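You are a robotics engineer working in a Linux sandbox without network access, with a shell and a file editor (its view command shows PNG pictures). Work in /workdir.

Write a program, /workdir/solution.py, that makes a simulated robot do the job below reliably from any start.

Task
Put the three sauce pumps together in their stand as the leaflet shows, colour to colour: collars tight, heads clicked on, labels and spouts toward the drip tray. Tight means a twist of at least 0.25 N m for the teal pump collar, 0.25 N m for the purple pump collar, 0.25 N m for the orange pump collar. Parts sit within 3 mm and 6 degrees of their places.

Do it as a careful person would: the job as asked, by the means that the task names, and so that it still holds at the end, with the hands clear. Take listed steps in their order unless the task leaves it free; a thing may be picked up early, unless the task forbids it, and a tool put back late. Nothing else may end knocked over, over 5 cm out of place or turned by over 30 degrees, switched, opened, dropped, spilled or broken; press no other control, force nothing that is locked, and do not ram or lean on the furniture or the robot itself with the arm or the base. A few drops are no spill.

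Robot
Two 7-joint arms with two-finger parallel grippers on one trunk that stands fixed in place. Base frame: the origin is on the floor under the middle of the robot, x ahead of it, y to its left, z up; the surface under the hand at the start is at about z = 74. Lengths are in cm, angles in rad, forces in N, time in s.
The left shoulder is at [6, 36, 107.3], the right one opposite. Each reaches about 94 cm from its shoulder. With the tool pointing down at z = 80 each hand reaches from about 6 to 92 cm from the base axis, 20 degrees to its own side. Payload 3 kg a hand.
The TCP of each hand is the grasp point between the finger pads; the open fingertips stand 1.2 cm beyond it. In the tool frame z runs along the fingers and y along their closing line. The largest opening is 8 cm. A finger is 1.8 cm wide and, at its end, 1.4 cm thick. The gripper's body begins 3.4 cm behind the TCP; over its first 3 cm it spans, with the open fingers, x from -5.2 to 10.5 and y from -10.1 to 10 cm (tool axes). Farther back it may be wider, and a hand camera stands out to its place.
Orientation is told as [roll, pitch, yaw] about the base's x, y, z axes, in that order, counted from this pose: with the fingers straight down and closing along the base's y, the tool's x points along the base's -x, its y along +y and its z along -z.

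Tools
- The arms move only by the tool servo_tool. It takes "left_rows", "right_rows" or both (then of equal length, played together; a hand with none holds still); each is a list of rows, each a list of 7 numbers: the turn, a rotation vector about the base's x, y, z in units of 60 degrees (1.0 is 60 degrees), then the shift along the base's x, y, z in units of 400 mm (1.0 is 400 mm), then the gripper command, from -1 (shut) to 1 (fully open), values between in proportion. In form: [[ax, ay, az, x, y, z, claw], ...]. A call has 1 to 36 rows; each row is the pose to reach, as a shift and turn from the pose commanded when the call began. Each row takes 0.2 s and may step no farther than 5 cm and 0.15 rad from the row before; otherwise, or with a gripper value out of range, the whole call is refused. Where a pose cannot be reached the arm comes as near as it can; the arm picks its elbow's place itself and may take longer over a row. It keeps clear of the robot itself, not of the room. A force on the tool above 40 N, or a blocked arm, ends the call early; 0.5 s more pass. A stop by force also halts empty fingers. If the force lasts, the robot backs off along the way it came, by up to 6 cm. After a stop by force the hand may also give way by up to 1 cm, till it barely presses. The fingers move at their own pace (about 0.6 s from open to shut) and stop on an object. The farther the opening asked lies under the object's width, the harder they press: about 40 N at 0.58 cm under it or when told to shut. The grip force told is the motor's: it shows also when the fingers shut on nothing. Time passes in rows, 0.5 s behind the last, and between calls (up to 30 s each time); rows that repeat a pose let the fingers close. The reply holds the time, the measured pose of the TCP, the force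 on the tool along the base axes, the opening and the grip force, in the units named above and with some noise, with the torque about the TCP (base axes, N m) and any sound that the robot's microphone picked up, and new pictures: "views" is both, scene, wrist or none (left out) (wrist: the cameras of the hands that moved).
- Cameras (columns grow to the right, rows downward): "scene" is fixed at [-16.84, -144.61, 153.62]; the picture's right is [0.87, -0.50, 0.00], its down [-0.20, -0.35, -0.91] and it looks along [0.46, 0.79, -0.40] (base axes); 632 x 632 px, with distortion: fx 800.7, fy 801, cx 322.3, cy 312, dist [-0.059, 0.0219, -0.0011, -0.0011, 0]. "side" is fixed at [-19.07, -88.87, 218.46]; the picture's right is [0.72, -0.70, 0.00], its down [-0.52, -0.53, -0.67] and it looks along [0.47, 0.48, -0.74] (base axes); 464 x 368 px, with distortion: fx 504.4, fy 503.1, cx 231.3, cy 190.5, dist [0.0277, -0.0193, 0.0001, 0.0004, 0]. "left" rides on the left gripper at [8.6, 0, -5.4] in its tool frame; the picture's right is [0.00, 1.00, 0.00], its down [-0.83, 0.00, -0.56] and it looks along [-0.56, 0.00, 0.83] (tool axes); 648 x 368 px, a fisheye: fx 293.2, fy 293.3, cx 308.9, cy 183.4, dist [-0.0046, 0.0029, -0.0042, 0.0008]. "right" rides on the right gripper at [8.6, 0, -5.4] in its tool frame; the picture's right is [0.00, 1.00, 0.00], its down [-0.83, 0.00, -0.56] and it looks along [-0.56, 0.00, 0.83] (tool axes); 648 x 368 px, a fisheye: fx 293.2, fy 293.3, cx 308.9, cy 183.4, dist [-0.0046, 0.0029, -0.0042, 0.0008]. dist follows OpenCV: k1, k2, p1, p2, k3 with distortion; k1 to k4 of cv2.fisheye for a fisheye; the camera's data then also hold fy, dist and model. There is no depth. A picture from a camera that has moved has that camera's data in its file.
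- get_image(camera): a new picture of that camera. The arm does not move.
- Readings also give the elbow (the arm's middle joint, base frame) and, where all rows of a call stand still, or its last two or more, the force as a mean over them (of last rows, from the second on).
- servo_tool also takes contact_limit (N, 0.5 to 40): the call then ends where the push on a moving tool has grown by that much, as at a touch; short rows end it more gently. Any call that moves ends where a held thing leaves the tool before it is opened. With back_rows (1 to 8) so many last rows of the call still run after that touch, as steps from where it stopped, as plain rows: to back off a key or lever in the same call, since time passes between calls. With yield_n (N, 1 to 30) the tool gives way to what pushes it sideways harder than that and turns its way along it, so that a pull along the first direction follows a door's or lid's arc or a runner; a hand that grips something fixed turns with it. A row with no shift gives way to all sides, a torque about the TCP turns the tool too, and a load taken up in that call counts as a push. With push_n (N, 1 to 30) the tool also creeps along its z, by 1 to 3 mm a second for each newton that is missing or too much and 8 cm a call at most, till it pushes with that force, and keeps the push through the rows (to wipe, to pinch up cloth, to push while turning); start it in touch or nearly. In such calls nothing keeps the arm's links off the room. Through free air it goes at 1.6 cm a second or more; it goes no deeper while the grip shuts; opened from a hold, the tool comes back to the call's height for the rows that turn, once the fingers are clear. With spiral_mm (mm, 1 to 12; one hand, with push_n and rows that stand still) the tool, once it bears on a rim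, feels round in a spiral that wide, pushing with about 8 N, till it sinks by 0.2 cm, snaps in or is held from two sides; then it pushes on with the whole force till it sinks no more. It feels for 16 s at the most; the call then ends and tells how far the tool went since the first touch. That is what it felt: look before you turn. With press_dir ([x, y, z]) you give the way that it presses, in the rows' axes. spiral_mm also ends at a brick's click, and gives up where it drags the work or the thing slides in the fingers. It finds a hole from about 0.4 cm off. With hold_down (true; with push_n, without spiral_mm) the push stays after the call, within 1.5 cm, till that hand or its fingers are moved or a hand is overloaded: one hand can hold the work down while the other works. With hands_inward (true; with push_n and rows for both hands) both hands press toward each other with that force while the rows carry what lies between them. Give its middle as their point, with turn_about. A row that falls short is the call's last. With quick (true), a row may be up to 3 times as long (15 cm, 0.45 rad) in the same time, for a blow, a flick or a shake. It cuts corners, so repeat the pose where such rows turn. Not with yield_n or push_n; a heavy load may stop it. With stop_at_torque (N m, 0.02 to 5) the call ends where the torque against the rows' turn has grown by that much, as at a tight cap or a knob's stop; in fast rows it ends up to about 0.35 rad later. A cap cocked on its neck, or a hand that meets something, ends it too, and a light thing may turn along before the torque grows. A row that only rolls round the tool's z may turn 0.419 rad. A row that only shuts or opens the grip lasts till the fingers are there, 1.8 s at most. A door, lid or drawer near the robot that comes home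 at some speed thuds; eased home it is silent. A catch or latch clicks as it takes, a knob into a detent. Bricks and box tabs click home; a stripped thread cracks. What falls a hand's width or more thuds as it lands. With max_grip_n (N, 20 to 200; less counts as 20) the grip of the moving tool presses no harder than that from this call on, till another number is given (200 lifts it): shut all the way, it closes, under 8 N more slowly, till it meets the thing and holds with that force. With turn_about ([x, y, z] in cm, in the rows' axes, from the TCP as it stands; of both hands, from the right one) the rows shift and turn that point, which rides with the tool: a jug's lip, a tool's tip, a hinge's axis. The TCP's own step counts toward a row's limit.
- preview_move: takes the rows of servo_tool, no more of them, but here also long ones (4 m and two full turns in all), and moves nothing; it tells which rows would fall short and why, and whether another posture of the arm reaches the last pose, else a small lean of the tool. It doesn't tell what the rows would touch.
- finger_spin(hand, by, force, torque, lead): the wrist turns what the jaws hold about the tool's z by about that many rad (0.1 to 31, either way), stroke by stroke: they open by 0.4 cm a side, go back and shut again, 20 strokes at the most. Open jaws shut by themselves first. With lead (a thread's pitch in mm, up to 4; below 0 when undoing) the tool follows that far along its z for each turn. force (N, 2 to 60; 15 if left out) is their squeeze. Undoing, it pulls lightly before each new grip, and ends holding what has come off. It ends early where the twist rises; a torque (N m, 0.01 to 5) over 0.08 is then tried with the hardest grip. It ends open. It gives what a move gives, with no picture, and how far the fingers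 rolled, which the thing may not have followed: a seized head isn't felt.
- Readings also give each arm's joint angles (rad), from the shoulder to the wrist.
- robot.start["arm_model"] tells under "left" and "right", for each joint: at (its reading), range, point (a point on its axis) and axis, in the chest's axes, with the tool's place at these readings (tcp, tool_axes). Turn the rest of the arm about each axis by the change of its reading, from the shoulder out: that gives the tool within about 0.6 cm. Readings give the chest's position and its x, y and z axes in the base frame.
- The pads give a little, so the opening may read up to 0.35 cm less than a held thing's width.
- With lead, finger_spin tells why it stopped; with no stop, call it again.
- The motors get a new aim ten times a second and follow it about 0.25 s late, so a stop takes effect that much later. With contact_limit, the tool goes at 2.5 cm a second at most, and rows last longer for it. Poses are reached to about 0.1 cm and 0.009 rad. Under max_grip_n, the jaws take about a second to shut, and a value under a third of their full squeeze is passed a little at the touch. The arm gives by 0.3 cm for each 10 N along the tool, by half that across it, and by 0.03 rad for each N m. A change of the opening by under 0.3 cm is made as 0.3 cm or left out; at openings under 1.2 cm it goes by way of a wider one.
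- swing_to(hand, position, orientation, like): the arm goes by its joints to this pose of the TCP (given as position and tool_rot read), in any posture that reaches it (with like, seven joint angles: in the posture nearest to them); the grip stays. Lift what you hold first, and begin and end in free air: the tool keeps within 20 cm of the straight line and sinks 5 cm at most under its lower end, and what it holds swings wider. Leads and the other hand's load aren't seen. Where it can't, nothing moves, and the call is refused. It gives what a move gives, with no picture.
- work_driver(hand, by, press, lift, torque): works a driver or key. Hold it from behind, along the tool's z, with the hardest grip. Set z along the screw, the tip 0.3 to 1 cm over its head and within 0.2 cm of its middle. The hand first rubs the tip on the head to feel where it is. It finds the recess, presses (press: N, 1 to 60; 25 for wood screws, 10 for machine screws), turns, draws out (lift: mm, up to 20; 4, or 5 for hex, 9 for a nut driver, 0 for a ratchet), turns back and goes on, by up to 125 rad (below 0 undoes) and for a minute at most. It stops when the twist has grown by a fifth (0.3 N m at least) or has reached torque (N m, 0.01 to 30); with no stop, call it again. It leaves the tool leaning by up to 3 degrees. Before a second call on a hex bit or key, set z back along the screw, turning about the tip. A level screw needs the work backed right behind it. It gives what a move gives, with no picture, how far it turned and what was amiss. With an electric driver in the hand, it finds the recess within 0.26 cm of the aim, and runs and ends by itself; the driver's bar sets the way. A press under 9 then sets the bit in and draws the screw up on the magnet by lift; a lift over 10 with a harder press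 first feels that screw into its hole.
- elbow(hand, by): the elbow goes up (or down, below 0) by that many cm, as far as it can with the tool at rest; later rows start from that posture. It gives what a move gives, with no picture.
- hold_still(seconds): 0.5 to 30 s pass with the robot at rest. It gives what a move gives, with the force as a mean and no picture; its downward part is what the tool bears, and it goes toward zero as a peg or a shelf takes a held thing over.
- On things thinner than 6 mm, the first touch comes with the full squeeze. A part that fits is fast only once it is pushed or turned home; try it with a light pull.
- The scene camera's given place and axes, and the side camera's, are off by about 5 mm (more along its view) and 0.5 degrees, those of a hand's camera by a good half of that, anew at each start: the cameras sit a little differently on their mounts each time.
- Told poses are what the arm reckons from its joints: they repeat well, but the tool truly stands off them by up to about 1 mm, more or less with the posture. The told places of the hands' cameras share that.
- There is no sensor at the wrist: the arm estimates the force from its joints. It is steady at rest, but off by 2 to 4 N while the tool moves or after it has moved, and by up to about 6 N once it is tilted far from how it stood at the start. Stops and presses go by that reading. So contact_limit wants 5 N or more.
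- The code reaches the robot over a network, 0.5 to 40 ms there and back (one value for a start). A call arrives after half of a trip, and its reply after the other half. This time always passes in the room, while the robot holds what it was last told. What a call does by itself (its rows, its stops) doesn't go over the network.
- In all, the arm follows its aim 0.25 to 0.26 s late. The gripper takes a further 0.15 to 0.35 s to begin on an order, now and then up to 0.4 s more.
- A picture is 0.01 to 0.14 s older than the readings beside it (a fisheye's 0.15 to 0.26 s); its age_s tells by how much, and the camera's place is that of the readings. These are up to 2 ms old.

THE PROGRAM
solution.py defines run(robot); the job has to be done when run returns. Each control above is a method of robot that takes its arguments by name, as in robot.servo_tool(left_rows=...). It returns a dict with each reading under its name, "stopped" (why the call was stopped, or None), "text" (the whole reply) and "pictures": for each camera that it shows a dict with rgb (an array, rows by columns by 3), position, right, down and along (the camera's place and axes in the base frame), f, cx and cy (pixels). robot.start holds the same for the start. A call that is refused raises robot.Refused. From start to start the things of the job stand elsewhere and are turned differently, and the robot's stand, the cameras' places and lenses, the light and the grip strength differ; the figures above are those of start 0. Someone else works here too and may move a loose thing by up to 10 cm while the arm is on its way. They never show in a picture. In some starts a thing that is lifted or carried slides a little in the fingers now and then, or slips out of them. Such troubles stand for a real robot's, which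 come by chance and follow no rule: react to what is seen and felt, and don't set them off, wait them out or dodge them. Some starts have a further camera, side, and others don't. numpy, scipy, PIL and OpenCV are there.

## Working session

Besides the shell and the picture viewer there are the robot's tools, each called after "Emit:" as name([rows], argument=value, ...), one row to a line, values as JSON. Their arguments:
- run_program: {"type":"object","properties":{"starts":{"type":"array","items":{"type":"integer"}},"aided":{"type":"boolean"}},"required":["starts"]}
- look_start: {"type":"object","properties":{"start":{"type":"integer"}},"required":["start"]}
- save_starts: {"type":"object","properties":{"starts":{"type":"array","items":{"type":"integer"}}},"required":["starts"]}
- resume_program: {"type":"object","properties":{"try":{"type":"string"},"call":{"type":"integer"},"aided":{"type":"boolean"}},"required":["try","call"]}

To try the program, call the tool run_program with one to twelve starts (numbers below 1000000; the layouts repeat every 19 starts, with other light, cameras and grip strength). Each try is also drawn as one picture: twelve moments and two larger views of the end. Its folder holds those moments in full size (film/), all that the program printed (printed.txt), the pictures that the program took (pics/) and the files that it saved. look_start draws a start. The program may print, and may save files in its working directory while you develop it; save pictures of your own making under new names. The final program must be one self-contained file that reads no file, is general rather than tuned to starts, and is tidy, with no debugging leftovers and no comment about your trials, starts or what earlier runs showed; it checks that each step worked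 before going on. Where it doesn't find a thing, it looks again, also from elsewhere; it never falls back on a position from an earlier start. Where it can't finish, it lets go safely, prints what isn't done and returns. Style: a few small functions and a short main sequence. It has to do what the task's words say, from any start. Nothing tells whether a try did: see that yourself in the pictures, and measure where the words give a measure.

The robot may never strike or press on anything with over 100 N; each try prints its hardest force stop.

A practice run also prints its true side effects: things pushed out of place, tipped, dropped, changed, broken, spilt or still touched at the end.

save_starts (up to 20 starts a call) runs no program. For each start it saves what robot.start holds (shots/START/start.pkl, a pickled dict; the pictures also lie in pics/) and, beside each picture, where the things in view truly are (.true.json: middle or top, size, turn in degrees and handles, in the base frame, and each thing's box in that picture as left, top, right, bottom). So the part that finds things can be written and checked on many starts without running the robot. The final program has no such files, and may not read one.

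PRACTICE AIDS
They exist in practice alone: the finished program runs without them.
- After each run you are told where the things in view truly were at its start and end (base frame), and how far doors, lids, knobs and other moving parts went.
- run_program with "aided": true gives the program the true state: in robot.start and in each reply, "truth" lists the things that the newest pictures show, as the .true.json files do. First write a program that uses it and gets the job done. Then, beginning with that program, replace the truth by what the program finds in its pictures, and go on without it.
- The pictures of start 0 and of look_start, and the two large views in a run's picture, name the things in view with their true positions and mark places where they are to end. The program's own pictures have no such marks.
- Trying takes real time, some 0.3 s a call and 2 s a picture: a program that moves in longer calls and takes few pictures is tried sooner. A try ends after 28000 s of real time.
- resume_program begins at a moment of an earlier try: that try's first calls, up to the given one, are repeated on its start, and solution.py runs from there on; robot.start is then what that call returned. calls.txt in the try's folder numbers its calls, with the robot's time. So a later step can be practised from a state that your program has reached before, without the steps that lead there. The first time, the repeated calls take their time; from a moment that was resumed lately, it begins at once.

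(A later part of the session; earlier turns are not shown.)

Emit:
run_program(starts=[240,248,249,251,252,255,257,258,259,263,269,273])

```text
start 240: the program ran to its end; ended at 943 s after 424 calls; force stops 0; side effects: none; picture: runs/050_start240/film.png
truly, at the start (base frame, cm): teal tasting bottle middle [74.5, 41.7, 80.6], turned 78.0 degrees; teal pump tube middle [77.8, -36.8, 82.8], turned 90.0 degrees; purple tasting bottle middle [76.8, 30.3, 80.6], turned -52.0 degrees; purple pump tube middle [77.8, -21.2, 82.8], turned 90.0 degrees; orange tasting bottle middle [64.3, 41.4, 80.6], turned -170.0 degrees; orange pump tube middle [77.8, -29.0, 82.8], turned 90.0 degrees; steel drip tray middle [53.6, 30.3, 76.0], turned -6.0 degrees; teal pump collar middle [72.7, -27.8, 76.2], turned -177.0 degrees; teal pump head middle [58.9, -21.2, 76.5], turned -90.0 degrees; purple pump collar middle [68.3, -41.7, 75.9], turned 159.0 degrees; purple pump head middle [59.1, -29.3, 76.5], turned 167.0 degrees; orange pump collar middle [63.1, -15.9, 75.8], turned -99.0 degrees; orange pump head middle [58.9, -36.8, 76.5], turned -90.0 degrees; grey bottle board middle [68.0, 31.2, 74.6], turned -91.0 degrees; pump stand middle [67.0, 1.0, 75.5], turned -90.0 degrees; grey parts board middle [67.3, -29.0, 79.6], turned -90.0 degrees
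truly, at the end (base frame, cm): teal tasting bottle middle [70.2, 9.6, 80.4], turned -90.0 degrees; teal pump tube middle [70.1, 9.6, 83.4], turned 113.0 degrees; purple tasting bottle middle [70.1, 1.0, 80.4], turned -90.0 degrees; purple pump tube middle [70.2, 1.0, 83.4], turned 110.0 degrees; orange tasting bottle middle [70.1, -7.5, 80.4], turned -90.0 degrees; orange pump tube middle [70.2, -7.5, 83.4], turned 94.0 degrees; steel drip tray middle [63.3, 0.9, 75.8], turned -90.0 degrees; teal pump collar middle [70.2, 9.6, 85.4], turned 22.0 degrees; teal pump head middle [67.8, 9.6, 89.9], turned -90.0 degrees; purple pump collar middle [70.1, 1.0, 85.4], turned -83.0 degrees; purple pump head middle [67.8, 1.0, 89.8], turned -90.0 degrees; orange pump collar middle [70.1, -7.5, 85.4], turned 21.0 degrees; orange pump head middle [67.8, -7.5, 89.8], turned -90.0 degrees; grey bottle board middle [68.0, 31.2, 74.6], turned -91.0 degrees; grey parts board middle [67.3, -29.0, 79.6], turned -90.0 degrees
All three pumps stand assembled.

start 248: the program ran to its end; ended at 1194 s after 577 calls; force stops 0; side effects: none; picture: runs/050_start248/film.png
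truly, at the start (base frame, cm): teal tasting bottle middle [79.6, 43.9, 80.6], turned -117.0 degrees; teal pump tube middle [77.8, -31.8, 82.8], turned 90.0 degrees; purple tasting bottle middle [77.0, 35.9, 80.6], turned -90.0 degrees; purple pump tube middle [77.8, -16.2, 82.8], turned 90.0 degrees; orange tasting bottle middle [67.5, 43.7, 80.6], turned 67.0 degrees; orange pump tube middle [77.8, -24.0, 82.8], turned 90.0 degrees; steel drip tray middle [53.4, 29.5, 76.0], turned -5.0 degrees; teal pump collar middle [69.8, -24.0, 76.2], turned 90.0 degrees; teal pump head middle [58.9, -16.2, 76.5], turned -90.0 degrees; purple pump collar middle [71.1, -32.3, 76.2], turned 126.0 degrees; purple pump head middle [60.9, -21.8, 76.5], turned 64.0 degrees; orange pump collar middle [72.3, -11.2, 75.9], turned 166.0 degrees; orange pump head middle [58.9, -31.8, 76.5], turned -90.0 degrees; grey parts board middle [67.3, -24.0, 79.6], turned -90.0 degrees; grey bottle board middle [67.6, 33.6, 74.6], turned -88.0 degrees; green staff t-shirt middle [93.5, -31.3, 78.6], its own corners (two of the hem, then the upper outer ends) [[83.6, -27.1, 74.2], [86.8, -28.9, 74.1], [83.8, -35.3, 77.1], [83.9, -33.9, 74.4]], the middle of its top edge [99.3, -33.5, 81.8], 12% lying open
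truly, at the end (base frame, cm): teal tasting bottle middle [70.1, 14.5, 80.4], turned -90.0 degrees; teal pump tube middle [70.1, 14.5, 83.4], turned 111.0 degrees; purple tasting bottle middle [70.1, 6.1, 80.4], turned -90.0 degrees; purple pump tube middle [70.2, 6.1, 83.4], turned 110.0 degrees; orange tasting bottle middle [70.1, -2.5, 80.4], turned -90.0 degrees; orange pump tube middle [70.2, -2.5, 83.4], turned 80.0 degrees; steel drip tray middle [63.4, 6.1, 75.8], turned -90.0 degrees; teal pump collar middle [70.1, 14.5, 85.4], turned -86.0 degrees; teal pump head middle [67.8, 14.5, 89.9], turned -90.0 degrees; purple pump collar middle [70.1, 6.1, 85.4], turned -48.0 degrees; purple pump head middle [67.8, 6.1, 89.9], turned -89.0 degrees; orange pump collar middle [70.1, -2.5, 85.4], turned -92.0 degrees; orange pump head middle [67.8, -2.5, 89.9], turned -90.0 degrees; grey bottle board middle [67.6, 33.6, 74.6], turned -88.0 degrees; grey parts board middle [67.3, -24.0, 79.6], turned -90.0 degrees
the orange bottle slipped out of the fingers
the purple bottle is not where it was
the purple bottle is not where it was
the purple bottle is not where it was
the purple bottle is not where it was
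All three pumps stand assembled.

start 249: the program ran to its end; ended at 937 s after 372 calls; force stops 0; side effects: none; picture: runs/050_start249/film.png
truly, at the start (base frame, cm): teal tasting bottle middle [79.6, 29.6, 80.6], turned 101.0 degrees; teal pump tube middle [77.8, -31.8, 82.8], turned 90.0 degrees; purple tasting bottle middle [69.6, 34.5, 80.6], turned -154.0 degrees; purple pump tube middle [77.8, -16.2, 82.8], turned 90.0 degrees; orange tasting bottle middle [80.0, 38.6, 80.6], turned -169.0 degrees; orange pump tube middle [77.8, -24.0, 82.8], turned 90.0 degrees; steel drip tray middle [52.2, 35.5, 75.9], turned -63.0 degrees; teal pump collar middle [71.9, -23.8, 76.2], turned 67.0 degrees; teal pump head middle [62.4, -16.1, 76.5], turned 26.0 degrees; purple pump collar middle [69.8, -31.8, 76.2], turned 90.0 degrees; purple pump head middle [61.6, -23.4, 76.5], turned 82.0 degrees; orange pump collar middle [68.7, -11.0, 75.8], turned -80.0 degrees; orange pump head middle [61.5, -32.0, 76.5], turned 11.0 degrees; grey parts board middle [67.3, -24.0, 79.6], turned -90.0 degrees; grey bottle board middle [67.3, 36.0, 74.6], turned -90.0 degrees; pump stand middle [67.0, 6.0, 75.5], turned -90.0 degrees
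truly, at the end (base frame, cm): teal tasting bottle middle [70.1, 14.5, 80.4], turned -90.0 degrees; teal pump tube middle [70.1, 14.5, 83.4], turned 117.0 degrees; purple tasting bottle middle [70.2, 6.1, 80.4], turned -90.0 degrees; purple pump tube middle [70.2, 6.0, 83.4], turned 109.0 degrees; orange tasting bottle middle [70.1, -2.4, 80.4], turned -90.0 degrees; orange pump tube middle [70.1, -2.4, 83.4], turned 119.0 degrees; steel drip tray middle [63.4, 6.0, 75.8], turned -90.0 degrees; teal pump collar middle [70.1, 14.5, 85.4], turned -78.0 degrees; teal pump head middle [67.8, 14.5, 89.9], turned -91.0 degrees; purple pump collar middle [70.2, 6.1, 85.4], turned -68.0 degrees; purple pump head middle [67.9, 6.0, 89.8], turned -90.0 degrees; orange pump collar middle [70.1, -2.4, 85.4], turned 28.0 degrees; orange pump head middle [67.8, -2.4, 89.9], turned -90.0 degrees; grey bottle board middle [67.3, 36.0, 74.6], turned -90.0 degrees; grey parts board middle [67.3, -24.0, 79.6], turned -90.0 degrees
All three pumps stand assembled.

start 251: the program ran to its end; ended at 1155 s after 511 calls; force stops 0; side effects: none; picture: runs/050_start251/film.png
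truly, at the start (base frame, cm): teal tasting bottle middle [69.9, 23.2, 80.6], turned 144.0 degrees; teal pump tube middle [77.8, -36.8, 82.8], turned 90.0 degrees; purple tasting bottle middle [79.7, 40.2, 80.6], turned -90.0 degrees; purple pump tube middle [77.8, -21.2, 82.8], turned 90.0 degrees; orange tasting bottle middle [67.1, 42.7, 80.6], turned 35.0 degrees; orange pump tube middle [77.8, -29.0, 82.8], turned 90.0 degrees; steel drip tray middle [52.3, 26.6, 75.9], turned 100.0 degrees; teal pump collar middle [71.5, -20.0, 76.2], turned 107.0 degrees; teal pump head middle [65.5, -42.0, 76.5], turned 0.0 degrees; purple pump collar middle [72.6, -35.0, 76.2], turned 110.0 degrees; purple pump head middle [60.3, -28.2, 76.5], turned 170.0 degrees; orange pump collar middle [64.6, -16.3, 76.0], turned -95.0 degrees; orange pump head middle [58.9, -36.8, 76.5], turned -90.0 degrees; pump stand middle [67.0, 1.0, 75.5], turned -90.0 degrees; grey bottle board middle [67.3, 31.0, 74.6], turned -90.0 degrees; grey parts board middle [67.3, -29.0, 79.6], turned -90.0 degrees
truly, at the end (base frame, cm): teal tasting bottle middle [70.1, 9.6, 80.4], turned -90.0 degrees; teal pump tube middle [70.2, 9.5, 83.4], turned 90.0 degrees; purple tasting bottle middle [70.1, 1.0, 80.4], turned -90.0 degrees; purple pump tube middle [70.1, 1.1, 83.4], turned 113.0 degrees; orange tasting bottle middle [70.1, -7.4, 80.4], turned -91.0 degrees; orange pump tube middle [70.1, -7.5, 83.4], turned 109.0 degrees; steel drip tray middle [63.3, 0.9, 75.8], turned 90.0 degrees; teal pump collar middle [70.1, 9.6, 85.4], turned 19.0 degrees; teal pump head middle [67.8, 9.5, 89.9], turned -91.0 degrees; purple pump collar middle [70.1, 1.0, 85.4], turned -46.0 degrees; purple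 pump head middle [67.8, 1.2, 89.9], turned -91.0 degrees; orange pump collar middle [70.1, -7.4, 85.4], turned 22.0 degrees; orange pump head middle [67.8, -7.5, 89.8], turned -90.0 degrees; grey bottle board middle [67.3, 31.0, 74.6], turned -90.0 degrees; grey parts board middle [67.3, -29.0, 79.6], turned -90.0 degrees
the orange head is not where it was
All three pumps stand assembled.

start 252: the program ran to its end; ended at 1000 s after 460 calls; force stops 0; side effects: none; picture: runs/050_start252/film.png
truly, at the start (base frame, cm): teal tasting bottle middle [79.2, 29.3, 80.6], turned 156.0 degrees; teal pump tube middle [77.8, -41.8, 82.8], turned 90.0 degrees; purple tasting bottle middle [65.8, 18.8, 80.6], turned -163.0 degrees; purple pump tube middle [77.8, -26.2, 82.8], turned 90.0 degrees; orange tasting bottle middle [76.0, 17.2, 80.6], turned 174.0 degrees; orange pump tube middle [77.8, -34.0, 82.8], turned 90.0 degrees; steel drip tray middle [58.2, 30.5, 76.0], turned 88.0 degrees; teal pump collar middle [69.8, -34.0, 76.2], turned 90.0 degrees; teal pump head middle [58.9, -26.2, 76.5], turned -90.0 degrees; purple pump collar middle [68.0, -43.7, 76.2], turned 176.0 degrees; purple pump head middle [59.5, -34.0, 76.5], turned 116.0 degrees; orange pump collar middle [66.6, -22.1, 76.2], turned -166.0 degrees; orange pump head middle [70.3, -27.8, 76.5], turned 87.0 degrees; grey parts board middle [67.3, -34.0, 79.6], turned -90.0 degrees; grey bottle board middle [67.3, 26.0, 74.6], turned -90.0 degrees; pump stand middle [67.0, -4.0, 75.5], turned -90.0 degrees
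truly, at the end (base frame, cm): teal tasting bottle middle [70.2, 4.6, 80.4], turned -90.0 degrees; teal pump tube middle [70.2, 4.5, 83.4], turned 120.0 degrees; purple tasting bottle middle [70.2, -3.9, 80.4], turned -90.0 degrees; purple pump tube middle [70.3, -4.0, 83.4], turned 90.0 degrees; orange tasting bottle middle [70.0, -12.5, 80.4], turned -90.0 degrees; orange pump tube middle [70.1, -12.5, 83.4], turned 111.0 degrees; steel drip tray middle [63.3, -4.1, 75.8], turned 90.0 degrees; teal pump collar middle [70.2, 4.6, 85.4], turned -78.0 degrees; teal pump head middle [67.9, 4.5, 89.9], turned -90.0 degrees; purple pump collar middle [70.2, -3.9, 85.4], turned 2.0 degrees; purple pump head middle [67.9, -4.0, 89.8], turned -89.0 degrees; orange pump collar middle [70.0, -12.5, 85.4], turned -1.0 degrees; orange pump head middle [67.8, -12.6, 89.9], turned -89.0 degrees; grey parts board middle [67.3, -34.0, 79.6], turned -90.0 degrees; grey bottle board middle [67.3, 26.0, 74.6], turned -90.0 degrees
the purple head slipped out of the fingers
All three pumps stand assembled.

start 255: the program ran to its end; ended at 880 s after 369 calls; force stops 0; side effects: none; picture: runs/050_start255/film.png
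truly, at the start (base frame, cm): teal tasting bottle middle [69.1, 26.8, 80.6], turned -171.0 degrees; teal pump tube middle [77.8, -31.8, 82.8], turned 90.0 degrees; purple tasting bottle middle [77.4, 26.6, 80.6], turned 174.0 degrees; purple pump tube middle [77.8, -16.2, 82.8], turned 90.0 degrees; orange tasting bottle middle [68.9, 45.4, 80.6], turned 77.0 degrees; orange pump tube middle [77.8, -24.0, 82.8], turned 90.0 degrees; steel drip tray middle [53.7, 34.1, 76.0], turned 75.0 degrees; teal pump collar middle [68.2, -19.6, 76.2], turned 54.0 degrees; teal pump head middle [60.9, -14.2, 76.5], turned -11.0 degrees; purple pump collar middle [66.9, -32.2, 76.2], turned -123.0 degrees; purple pump head middle [58.9, -24.0, 76.5], turned -90.0 degrees; orange pump collar middle [68.1, -11.2, 75.9], turned 130.0 degrees; orange pump head middle [58.9, -31.8, 76.5], turned -90.0 degrees; grey parts board middle [67.3, -24.0, 79.6], turned -90.0 degrees; grey bottle board middle [67.5, 35.9, 74.6], turned -94.0 degrees; pump stand middle [67.0, 6.0, 75.5], turned -90.0 degrees
truly, at the end (base frame, cm): teal tasting bottle middle [70.1, 14.6, 80.4], turned -91.0 degrees; teal pump tube middle [70.0, 14.6, 83.4], turned 121.0 degrees; purple tasting bottle middle [70.2, 6.1, 80.4], turned -90.0 degrees; purple pump tube middle [70.1, 6.0, 83.4], turned 98.0 degrees; orange tasting bottle middle [70.2, -2.5, 80.4], turned -90.0 degrees; orange pump tube middle [70.1, -2.5, 83.4], turned 106.0 degrees; steel drip tray middle [63.3, 6.2, 75.8], turned 89.0 degrees; teal pump collar middle [70.1, 14.6, 85.4], turned -102.0 degrees; teal pump head middle [67.7, 14.5, 89.9], turned -89.0 degrees; purple pump collar middle [70.2, 6.1, 85.4], turned 52.0 degrees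; purple pump head middle [67.7, 6.0, 89.9], turned -90.0 degrees; orange pump collar middle [70.2, -2.5, 85.4], turned -117.0 degrees; orange pump head middle [67.8, -2.5, 89.9], turned -90.0 degrees; grey bottle board middle [67.5, 35.9, 74.6], turned -94.0 degrees; grey parts board middle [67.3, -24.0, 79.6], turned -90.0 degrees
All three pumps stand assembled.

start 257: the program ran to its end; ended at 1377 s after 692 calls; force stops 0; side effects: none; picture: runs/050_start257/film.png
truly, at the start (base frame, cm): teal tasting bottle middle [80.5, 42.2, 80.6], turned -102.0 degrees; teal pump tube middle [83.0, -36.9, 82.8], turned 92.0 degrees; purple tasting bottle middle [79.4, 25.1, 80.6], turned 2.0 degrees; purple pump tube middle [82.5, -21.3, 82.8], turned 92.0 degrees; orange tasting bottle middle [71.3, 40.8, 80.6], turned -170.0 degrees; orange pump tube middle [82.8, -29.1, 82.8], turned 92.0 degrees; steel drip tray middle [63.7, 35.6, 76.0], turned -83.0 degrees; teal pump collar middle [74.8, -31.2, 76.2], turned -59.0 degrees; teal pump head middle [67.3, -21.7, 76.5], turned -147.0 degrees; purple pump collar middle [72.3, -38.2, 76.2], turned 100.0 degrees; purple pump head middle [63.9, -29.7, 76.5], turned -88.0 degrees; orange pump collar middle [74.2, -16.3, 75.8], turned 134.0 degrees; orange pump head middle [64.2, -37.5, 76.5], turned -88.0 degrees; grey bottle board middle [72.6, 31.9, 74.6], turned -87.0 degrees
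truly, at the end (base frame, cm): teal tasting bottle middle [75.2, 9.6, 80.4], turned -90.0 degrees; teal pump tube middle [75.2, 9.6, 83.4], turned 111.0 degrees; purple tasting bottle middle [75.2, 1.1, 80.4], turned -90.0 degrees; purple pump tube middle [75.1, 1.1, 83.4], turned 92.0 degrees; orange tasting bottle middle [75.1, -7.4, 80.4], turned -91.0 degrees; orange pump tube middle [75.2, -7.4, 83.4], turned 111.0 degrees; steel drip tray middle [68.4, 1.1, 75.8], turned -90.0 degrees; teal pump collar middle [75.2, 9.6, 85.4], turned 137.0 degrees; teal pump head middle [72.9, 9.6, 89.9], turned -89.0 degrees; purple pump collar middle [75.2, 1.1, 85.4], turned -73.0 degrees; purple pump head middle [72.8, 1.1, 89.9], turned -90.0 degrees; orange pump collar middle [75.1, -7.4, 85.4], turned -127.0 degrees; orange pump head middle [72.8, -7.4, 89.9], turned -90.0 degrees; grey bottle board middle [72.6, 31.9, 74.6], turned -87.0 degrees; grey parts board middle [72.3, -29.4, 79.6], turned -88.0 degrees
the orange bottle slipped out of the fingers
All three pumps stand assembled.

start 258: the program ran to its end; ended at 956 s after 427 calls; force stops 0; side effects: none; picture: runs/050_start258/film.png
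truly, at the start (base frame, cm): teal tasting bottle middle [75.8, 27.0, 80.6], turned -92.0 degrees; teal pump tube middle [82.8, -41.8, 82.8], turned 90.0 degrees; purple tasting bottle middle [66.9, 14.6, 80.6], turned -22.0 degrees; purple pump tube middle [82.8, -26.2, 82.8], turned 90.0 degrees; orange tasting bottle middle [85.9, 25.0, 80.6], turned 84.0 degrees; orange pump tube middle [82.8, -34.0, 82.8], turned 90.0 degrees; steel drip tray middle [58.0, 25.7, 76.0], turned 88.0 degrees; teal pump collar middle [74.8, -34.0, 76.2], turned 90.0 degrees; teal pump head middle [65.2, -25.9, 76.5], turned -73.0 degrees; purple pump collar middle [72.0, -42.5, 76.2], turned 31.0 degrees; purple pump head middle [63.9, -34.0, 76.5], turned -90.0 degrees; orange pump collar middle [73.8, -25.9, 76.2], turned 169.0 degrees; orange pump head middle [64.0, -41.8, 76.5], turned -90.0 degrees; grey bottle board middle [72.3, 26.0, 74.6], turned -90.0 degrees; grey parts board middle [72.3, -34.0, 79.6], turned -90.0 degrees; pump stand middle [72.0, -4.0, 75.5], turned -90.0 degrees
truly, at the end (base frame, cm): teal tasting bottle middle [75.2, 4.6, 80.4], turned -90.0 degrees; teal pump tube middle [75.1, 4.5, 83.4], turned 130.0 degrees; purple tasting bottle middle [75.1, -3.9, 80.4], turned -91.0 degrees; purple pump tube middle [75.1, -3.9, 83.4], turned 81.0 degrees; orange tasting bottle middle [75.2, -12.5, 80.4], turned -90.0 degrees; orange pump tube middle [75.2, -12.5, 83.4], turned 133.0 degrees; steel drip tray middle [68.5, -3.8, 75.8], turned 90.0 degrees; teal pump collar middle [75.2, 4.6, 85.4], turned -45.0 degrees; teal pump head middle [72.8, 4.5, 89.9], turned -89.0 degrees; purple pump collar middle [75.1, -3.9, 85.4], turned -143.0 degrees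; purple pump head middle [72.8, -4.0, 89.9], turned -90.0 degrees; orange pump collar middle [75.2, -12.5, 85.4], turned -12.0 degrees; orange pump head middle [72.8, -12.5, 89.8], turned -89.0 degrees; grey parts board middle [72.3, -34.0, 79.6], turned -90.0 degrees
All three pumps stand assembled.

start 259: the program ran to its end; ended at 1071 s after 523 calls; force stops 0; side effects: none; picture: runs/050_start259/film.png
truly, at the start (base frame, cm): teal tasting bottle middle [74.5, 41.7, 80.6], turned 78.0 degrees; teal pump tube middle [77.8, -36.8, 82.8], turned 90.0 degrees; purple tasting bottle middle [76.8, 30.3, 80.6], turned -52.0 degrees; purple pump tube middle [77.8, -21.2, 82.8], turned 90.0 degrees; orange tasting bottle middle [64.3, 41.4, 80.6], turned -170.0 degrees; orange pump tube middle [77.8, -29.0, 82.8], turned 90.0 degrees; steel drip tray middle [53.6, 30.3, 76.0], turned -6.0 degrees; teal pump collar middle [72.7, -27.8, 76.2], turned -177.0 degrees; teal pump head middle [58.9, -21.2, 76.5], turned -90.0 degrees; purple pump collar middle [68.3, -41.7, 75.9], turned 159.0 degrees; purple pump head middle [59.1, -29.3, 76.5], turned 167.0 degrees; orange pump collar middle [63.1, -15.9, 75.8], turned -99.0 degrees; orange pump head middle [58.9, -36.8, 76.5], turned -90.0 degrees; pump stand middle [67.0, 1.0, 75.5], turned -90.0 degrees; grey bottle board middle [68.0, 31.2, 74.6], turned -91.0 degrees; grey parts board middle [67.3, -29.0, 79.6], turned -90.0 degrees
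truly, at the end (base frame, cm): teal tasting bottle middle [70.2, 9.6, 80.4], turned -90.0 degrees; teal pump tube middle [70.1, 9.6, 83.4], turned 114.0 degrees; purple tasting bottle middle [70.2, 1.0, 80.4], turned -90.0 degrees; purple pump tube middle [70.1, 1.0, 83.4], turned 90.0 degrees; orange tasting bottle middle [70.1, -7.5, 80.4], turned -91.0 degrees; orange pump tube middle [70.1, -7.5, 83.4], turned 117.0 degrees; steel drip tray middle [63.3, 0.9, 75.8], turned -90.0 degrees; teal pump collar middle [70.2, 9.6, 85.4], turned 24.0 degrees; teal pump head middle [67.7, 9.6, 89.9], turned -90.0 degrees; purple pump collar middle [70.2, 1.0, 85.4], turned -72.0 degrees; purple pump head middle [67.7, 1.0, 89.9], turned -90.0 degrees; orange pump collar middle [70.1, -7.5, 85.4], turned 26.0 degrees; orange pump head middle [67.8, -7.4, 89.9], turned -91.0 degrees; grey bottle board middle [68.0, 31.2, 74.6], turned -91.0 degrees; grey parts board middle [67.3, -29.0, 79.6], turned -90.0 degrees
All three pumps stand assembled.

start 263: the program ran to its end; ended at 957 s after 400 calls; force stops 0; side effects: none; picture: runs/050_start263/film.png
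truly, at the start (base frame, cm): teal tasting bottle middle [80.5, 37.5, 80.6], turned 160.0 degrees; teal pump tube middle [77.4, -29.2, 82.8], turned 88.0 degrees; purple tasting bottle middle [70.7, 37.2, 80.6], turned 91.0 degrees; purple pump tube middle [78.0, -13.6, 82.8], turned 88.0 degrees; orange tasting bottle middle [73.1, 47.2, 80.6], turned 12.0 degrees; orange pump tube middle [77.7, -21.4, 82.8], turned 88.0 degrees; steel drip tray middle [53.8, 32.3, 76.0], turned -107.0 degrees; teal pump collar middle [66.6, -22.2, 76.2], turned -97.0 degrees; teal pump head middle [62.3, -11.5, 76.5], turned -91.0 degrees; purple pump collar middle [69.8, -34.3, 75.8], turned 104.0 degrees; purple pump head middle [58.8, -20.7, 76.5], turned -92.0 degrees; orange pump collar middle [70.4, -11.4, 76.2], turned -44.0 degrees; orange pump head middle [62.5, -31.3, 76.5], turned -40.0 degrees; grey parts board middle [67.2, -21.0, 79.6], turned -92.0 degrees; pump stand middle [67.0, 6.0, 75.5], turned -90.0 degrees; grey bottle board middle [67.9, 36.1, 74.6], turned -87.0 degrees
truly, at the end (base frame, cm): teal tasting bottle middle [70.2, 14.6, 80.4], turned -90.0 degrees; teal pump tube middle [70.2, 14.6, 83.4], turned 115.0 degrees; purple tasting bottle middle [70.2, 6.1, 80.4], turned -90.0 degrees; purple pump tube middle [70.1, 6.1, 83.4], turned 103.0 degrees; orange tasting bottle middle [70.2, -2.4, 80.4], turned -90.0 degrees; orange pump tube middle [70.3, -2.4, 83.4], turned 97.0 degrees; steel drip tray middle [63.5, 6.0, 75.8], turned -91.0 degrees; teal pump collar middle [70.2, 14.6, 85.4], turned 103.0 degrees; teal pump head middle [67.8, 14.5, 89.9], turned -89.0 degrees; purple pump collar middle [70.2, 6.1, 85.4], turned -123.0 degrees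; purple pump head middle [67.7, 6.1, 89.9], turned -89.0 degrees; orange pump collar middle [70.2, -2.4, 85.4], turned 130.0 degrees; orange pump head middle [67.9, -2.4, 89.8], turned -89.0 degrees; grey bottle board middle [67.9, 36.1, 74.6], turned -87.0 degrees
All three pumps stand assembled.

start 269: the program ran to its end; ended at 1106 s after 474 calls; force stops 0; side effects: none; picture: runs/050_start269/film.png
truly, at the start (base frame, cm): teal tasting bottle middle [85.4, 31.7, 80.6], turned -12.0 degrees; teal pump tube middle [82.8, -41.8, 82.8], turned 90.0 degrees; purple tasting bottle middle [73.0, 15.8, 80.6], turned -174.0 degrees; purple pump tube middle [82.8, -26.2, 82.8], turned 90.0 degrees; orange tasting bottle middle [73.6, 45.6, 76.6], turned -158.0 degrees; orange pump tube middle [82.8, -34.0, 82.8], turned 90.0 degrees; steel drip tray middle [64.3, 26.3, 76.0], turned -89.0 degrees; teal pump collar middle [73.2, -44.7, 76.2], turned -49.0 degrees; teal pump head middle [75.2, -32.4, 76.5], turned -2.0 degrees; purple pump collar middle [66.2, -47.2, 75.7], turned 73.0 degrees; purple pump head middle [65.3, -33.3, 76.5], turned 34.0 degrees; orange pump collar middle [73.2, -21.3, 76.0], turned 106.0 degrees; orange pump head middle [64.0, -41.8, 76.5], turned -90.0 degrees; grey parts board middle [72.3, -34.0, 79.6], turned -90.0 degrees; grey bottle board middle [73.3, 26.4, 74.6], turned -89.0 degrees; pump stand middle [72.0, -4.0, 75.5], turned -90.0 degrees
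truly, at the end (base frame, cm): teal tasting bottle middle [75.1, 4.5, 80.4], turned -90.0 degrees; teal pump tube middle [75.1, 4.5, 83.4], turned 114.0 degrees; purple tasting bottle middle [75.1, -4.0, 80.4], turned -90.0 degrees; purple pump tube middle [75.1, -3.9, 83.4], turned 104.0 degrees; orange tasting bottle middle [75.2, -12.5, 80.4], turned -90.0 degrees; orange pump tube middle [75.1, -12.5, 83.4], turned 110.0 degrees; steel drip tray middle [68.3, -4.0, 75.8], turned -90.0 degrees; teal pump collar middle [75.1, 4.5, 85.4], turned 150.0 degrees; teal pump head middle [72.8, 4.5, 89.9], turned -90.0 degrees; purple pump collar middle [75.1, -4.0, 85.4], turned -162.0 degrees; purple pump head middle [72.7, -3.9, 89.9], turned -90.0 degrees; orange pump collar middle [75.2, -12.5, 85.4], turned -153.0 degrees; orange pump head middle [72.8, -12.5, 89.9], turned -90.0 degrees; grey parts board middle [72.3, -34.0, 79.6], turned -90.0 degrees
the bottle is not where it was
All three pumps stand assembled.

start 273: the program ran to its end; ended at 974 s after 419 calls; force stops 0; side effects: none; picture: runs/050_start273/film.png
truly, at the start (base frame, cm): teal tasting bottle middle [71.7, 10.2, 79.1], turned 90.0 degrees; teal pump tube middle [77.8, -41.8, 82.8], turned 90.0 degrees; purple tasting bottle middle [68.3, 46.0, 76.6], turned 3.0 degrees; purple pump tube middle [77.8, -26.2, 82.8], turned 90.0 degrees; orange tasting bottle middle [80.5, 34.9, 80.6], turned -163.0 degrees; orange pump tube middle [77.8, -34.0, 82.8], turned 90.0 degrees; steel drip tray middle [52.8, 31.5, 76.0], turned -23.0 degrees; teal pump collar middle [69.4, -37.1, 76.2], turned -105.0 degrees; teal pump head middle [58.9, -26.2, 76.5], turned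 -90.0 degrees; purple pump collar middle [70.4, -44.3, 76.2], turned -111.0 degrees; purple pump head middle [60.0, -34.5, 76.5], turned 84.0 degrees; orange pump collar middle [66.6, -26.2, 76.2], turned 67.0 degrees; orange pump head middle [59.0, -41.8, 76.5], turned -90.0 degrees; grey bottle board middle [67.8, 26.5, 74.6], turned -87.0 degrees; grey parts board middle [67.3, -34.0, 79.6], turned -90.0 degrees; pump stand middle [67.0, -4.0, 75.5], turned -90.0 degrees
truly, at the end (base frame, cm): teal tasting bottle middle [70.1, 4.5, 80.4], turned -91.0 degrees; teal pump tube middle [70.2, 4.5, 83.4], turned 124.0 degrees; purple tasting bottle middle [70.1, -4.0, 80.4], turned -90.0 degrees; purple pump tube middle [70.1, -4.0, 83.4], turned 109.0 degrees; orange tasting bottle middle [70.2, -12.4, 80.4], turned -90.0 degrees; orange pump tube middle [70.2, -12.4, 83.4], turned 107.0 degrees; steel drip tray middle [63.3, -4.0, 75.8], turned -90.0 degrees; teal pump collar middle [70.1, 4.5, 85.4], turned 103.0 degrees; teal pump head middle [67.9, 4.5, 89.9], turned -90.0 degrees; purple pump collar middle [70.1, -4.0, 85.4], turned 100.0 degrees; purple pump head middle [67.8, -4.0, 89.9], turned -90.0 degrees; orange pump collar middle [70.2, -12.4, 85.4], turned -120.0 degrees; orange pump head middle [67.9, -12.4, 89.9], turned -90.0 degrees; grey parts board middle [67.3, -34.0, 79.6], turned -90.0 degrees; grey bottle board middle [67.8, 26.6, 74.6], turned -87.0 degrees
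All three pumps stand assembled.
```

```bash
cd /workdir && cmp solution.py final_050.py && cmp solution.py runs/050_start273/solution.py && echo same && python tmp/endcheck.py 050 '{240:(67,1),248:(67,6),249:(67,6),251:(67,1),252:(67,-4),255:(67,6),257:(72,1),258:(72,-4),259:(67,1),263:(67,6),269:(72,-4),273:(67,-4)}' 2>&1 | tail -15; grep -c finger_spin runs/050_start*/calls.txt
```

```text
same
240 0.94 0.74 stand moved [-0.05  0.02] -0.2 deg; pockets [[70.08, 9.51], [70.05, 1.01], [70.02, -7.49]] tray [63.4   1.03]
248 0.90 0.66 stand moved [0.01 0.04] -0.1 deg; pockets [[70.12, 14.53], [70.11, 6.03], [70.11, -2.47]] tray [63.46  6.04]
249 0.94 0.74 stand moved [-0.03 -0.02] -0.1 deg; pockets [[70.08, 14.48], [70.07, 5.98], [70.06, -2.52]] tray [63.42  5.99]
251 0.92 0.73 stand moved [-0.01  0.  ] -0.1 deg; pockets [[70.1, 9.5], [70.09, 1.0], [70.08, -7.5]] tray [63.44  1.01]
252 0.92 0.74 stand moved [-0.05  0.03] -0.2 deg; pockets [[70.08, 4.52], [70.05, -3.98], [70.02, -12.48]] tray [63.4  -3.96]
255 0.94 0.76 stand moved [-0.04 -0.  ] -0.1 deg; pockets [[70.08, 14.49], [70.06, 5.99], [70.05, -2.51]] tray [63.41  6.01]
257 0.92 0.77 stand moved [ 0.01 -0.  ] -0.2 deg; pockets [[75.14, 9.48], [75.11, 0.98], [75.08, -7.52]] tray [68.46  1.01]
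258 0.93 0.76 stand moved [-0.04 -0.01] -0.2 deg; pockets [[75.09, 4.48], [75.06, -4.02], [75.04, -12.52]] tray [68.41 -4.  ]
259 0.91 0.71 stand moved [-0.01  0.03] -0.2 deg; pockets [[70.11, 9.52], [70.09, 1.02], [70.07, -7.48]] tray [63.44  1.04]
263 0.92 0.77 stand moved [-0.01 -0.02] -0.1 deg; pockets [[70.1, 14.48], [70.09, 5.98], [70.08, -2.52]] tray [63.44  5.99]
269 0.91 0.73 stand moved [-0.04  0.01] -0.1 deg; pockets [[75.08, 4.51], [75.06, -3.99], [75.04, -12.49]] tray [68.41 -3.98]
273 0.90 0.76 stand moved [-0.07 -0.01] -0.3 deg; pockets [[70.07, 4.48], [70.03, -4.02], [69.99, -12.52]] tray [63.38 -3.99]
runs/050_start240/calls.txt:3
runs/050_start248/calls.txt:3
runs/050_start249/calls.txt:3
runs/050_start251/calls.txt:3
runs/050_start252/calls.txt:3
runs/050_start255/calls.txt:3
runs/050_start257/calls.txt:5
runs/050_start258/calls.txt:3
runs/050_start259/calls.txt:5
runs/050_start263/calls.txt:3
runs/050_start269/calls.txt:3
runs/050_start273/calls.txt:3
```

View /workdir/tmp/end_050.png

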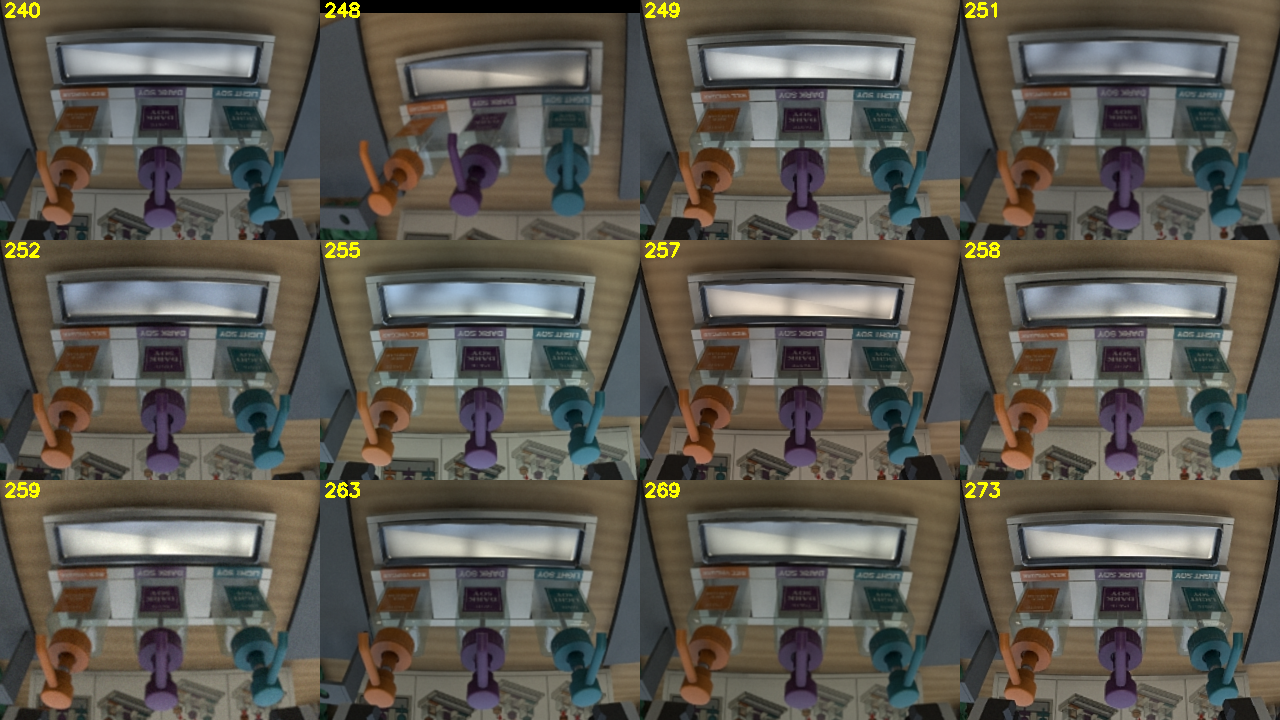

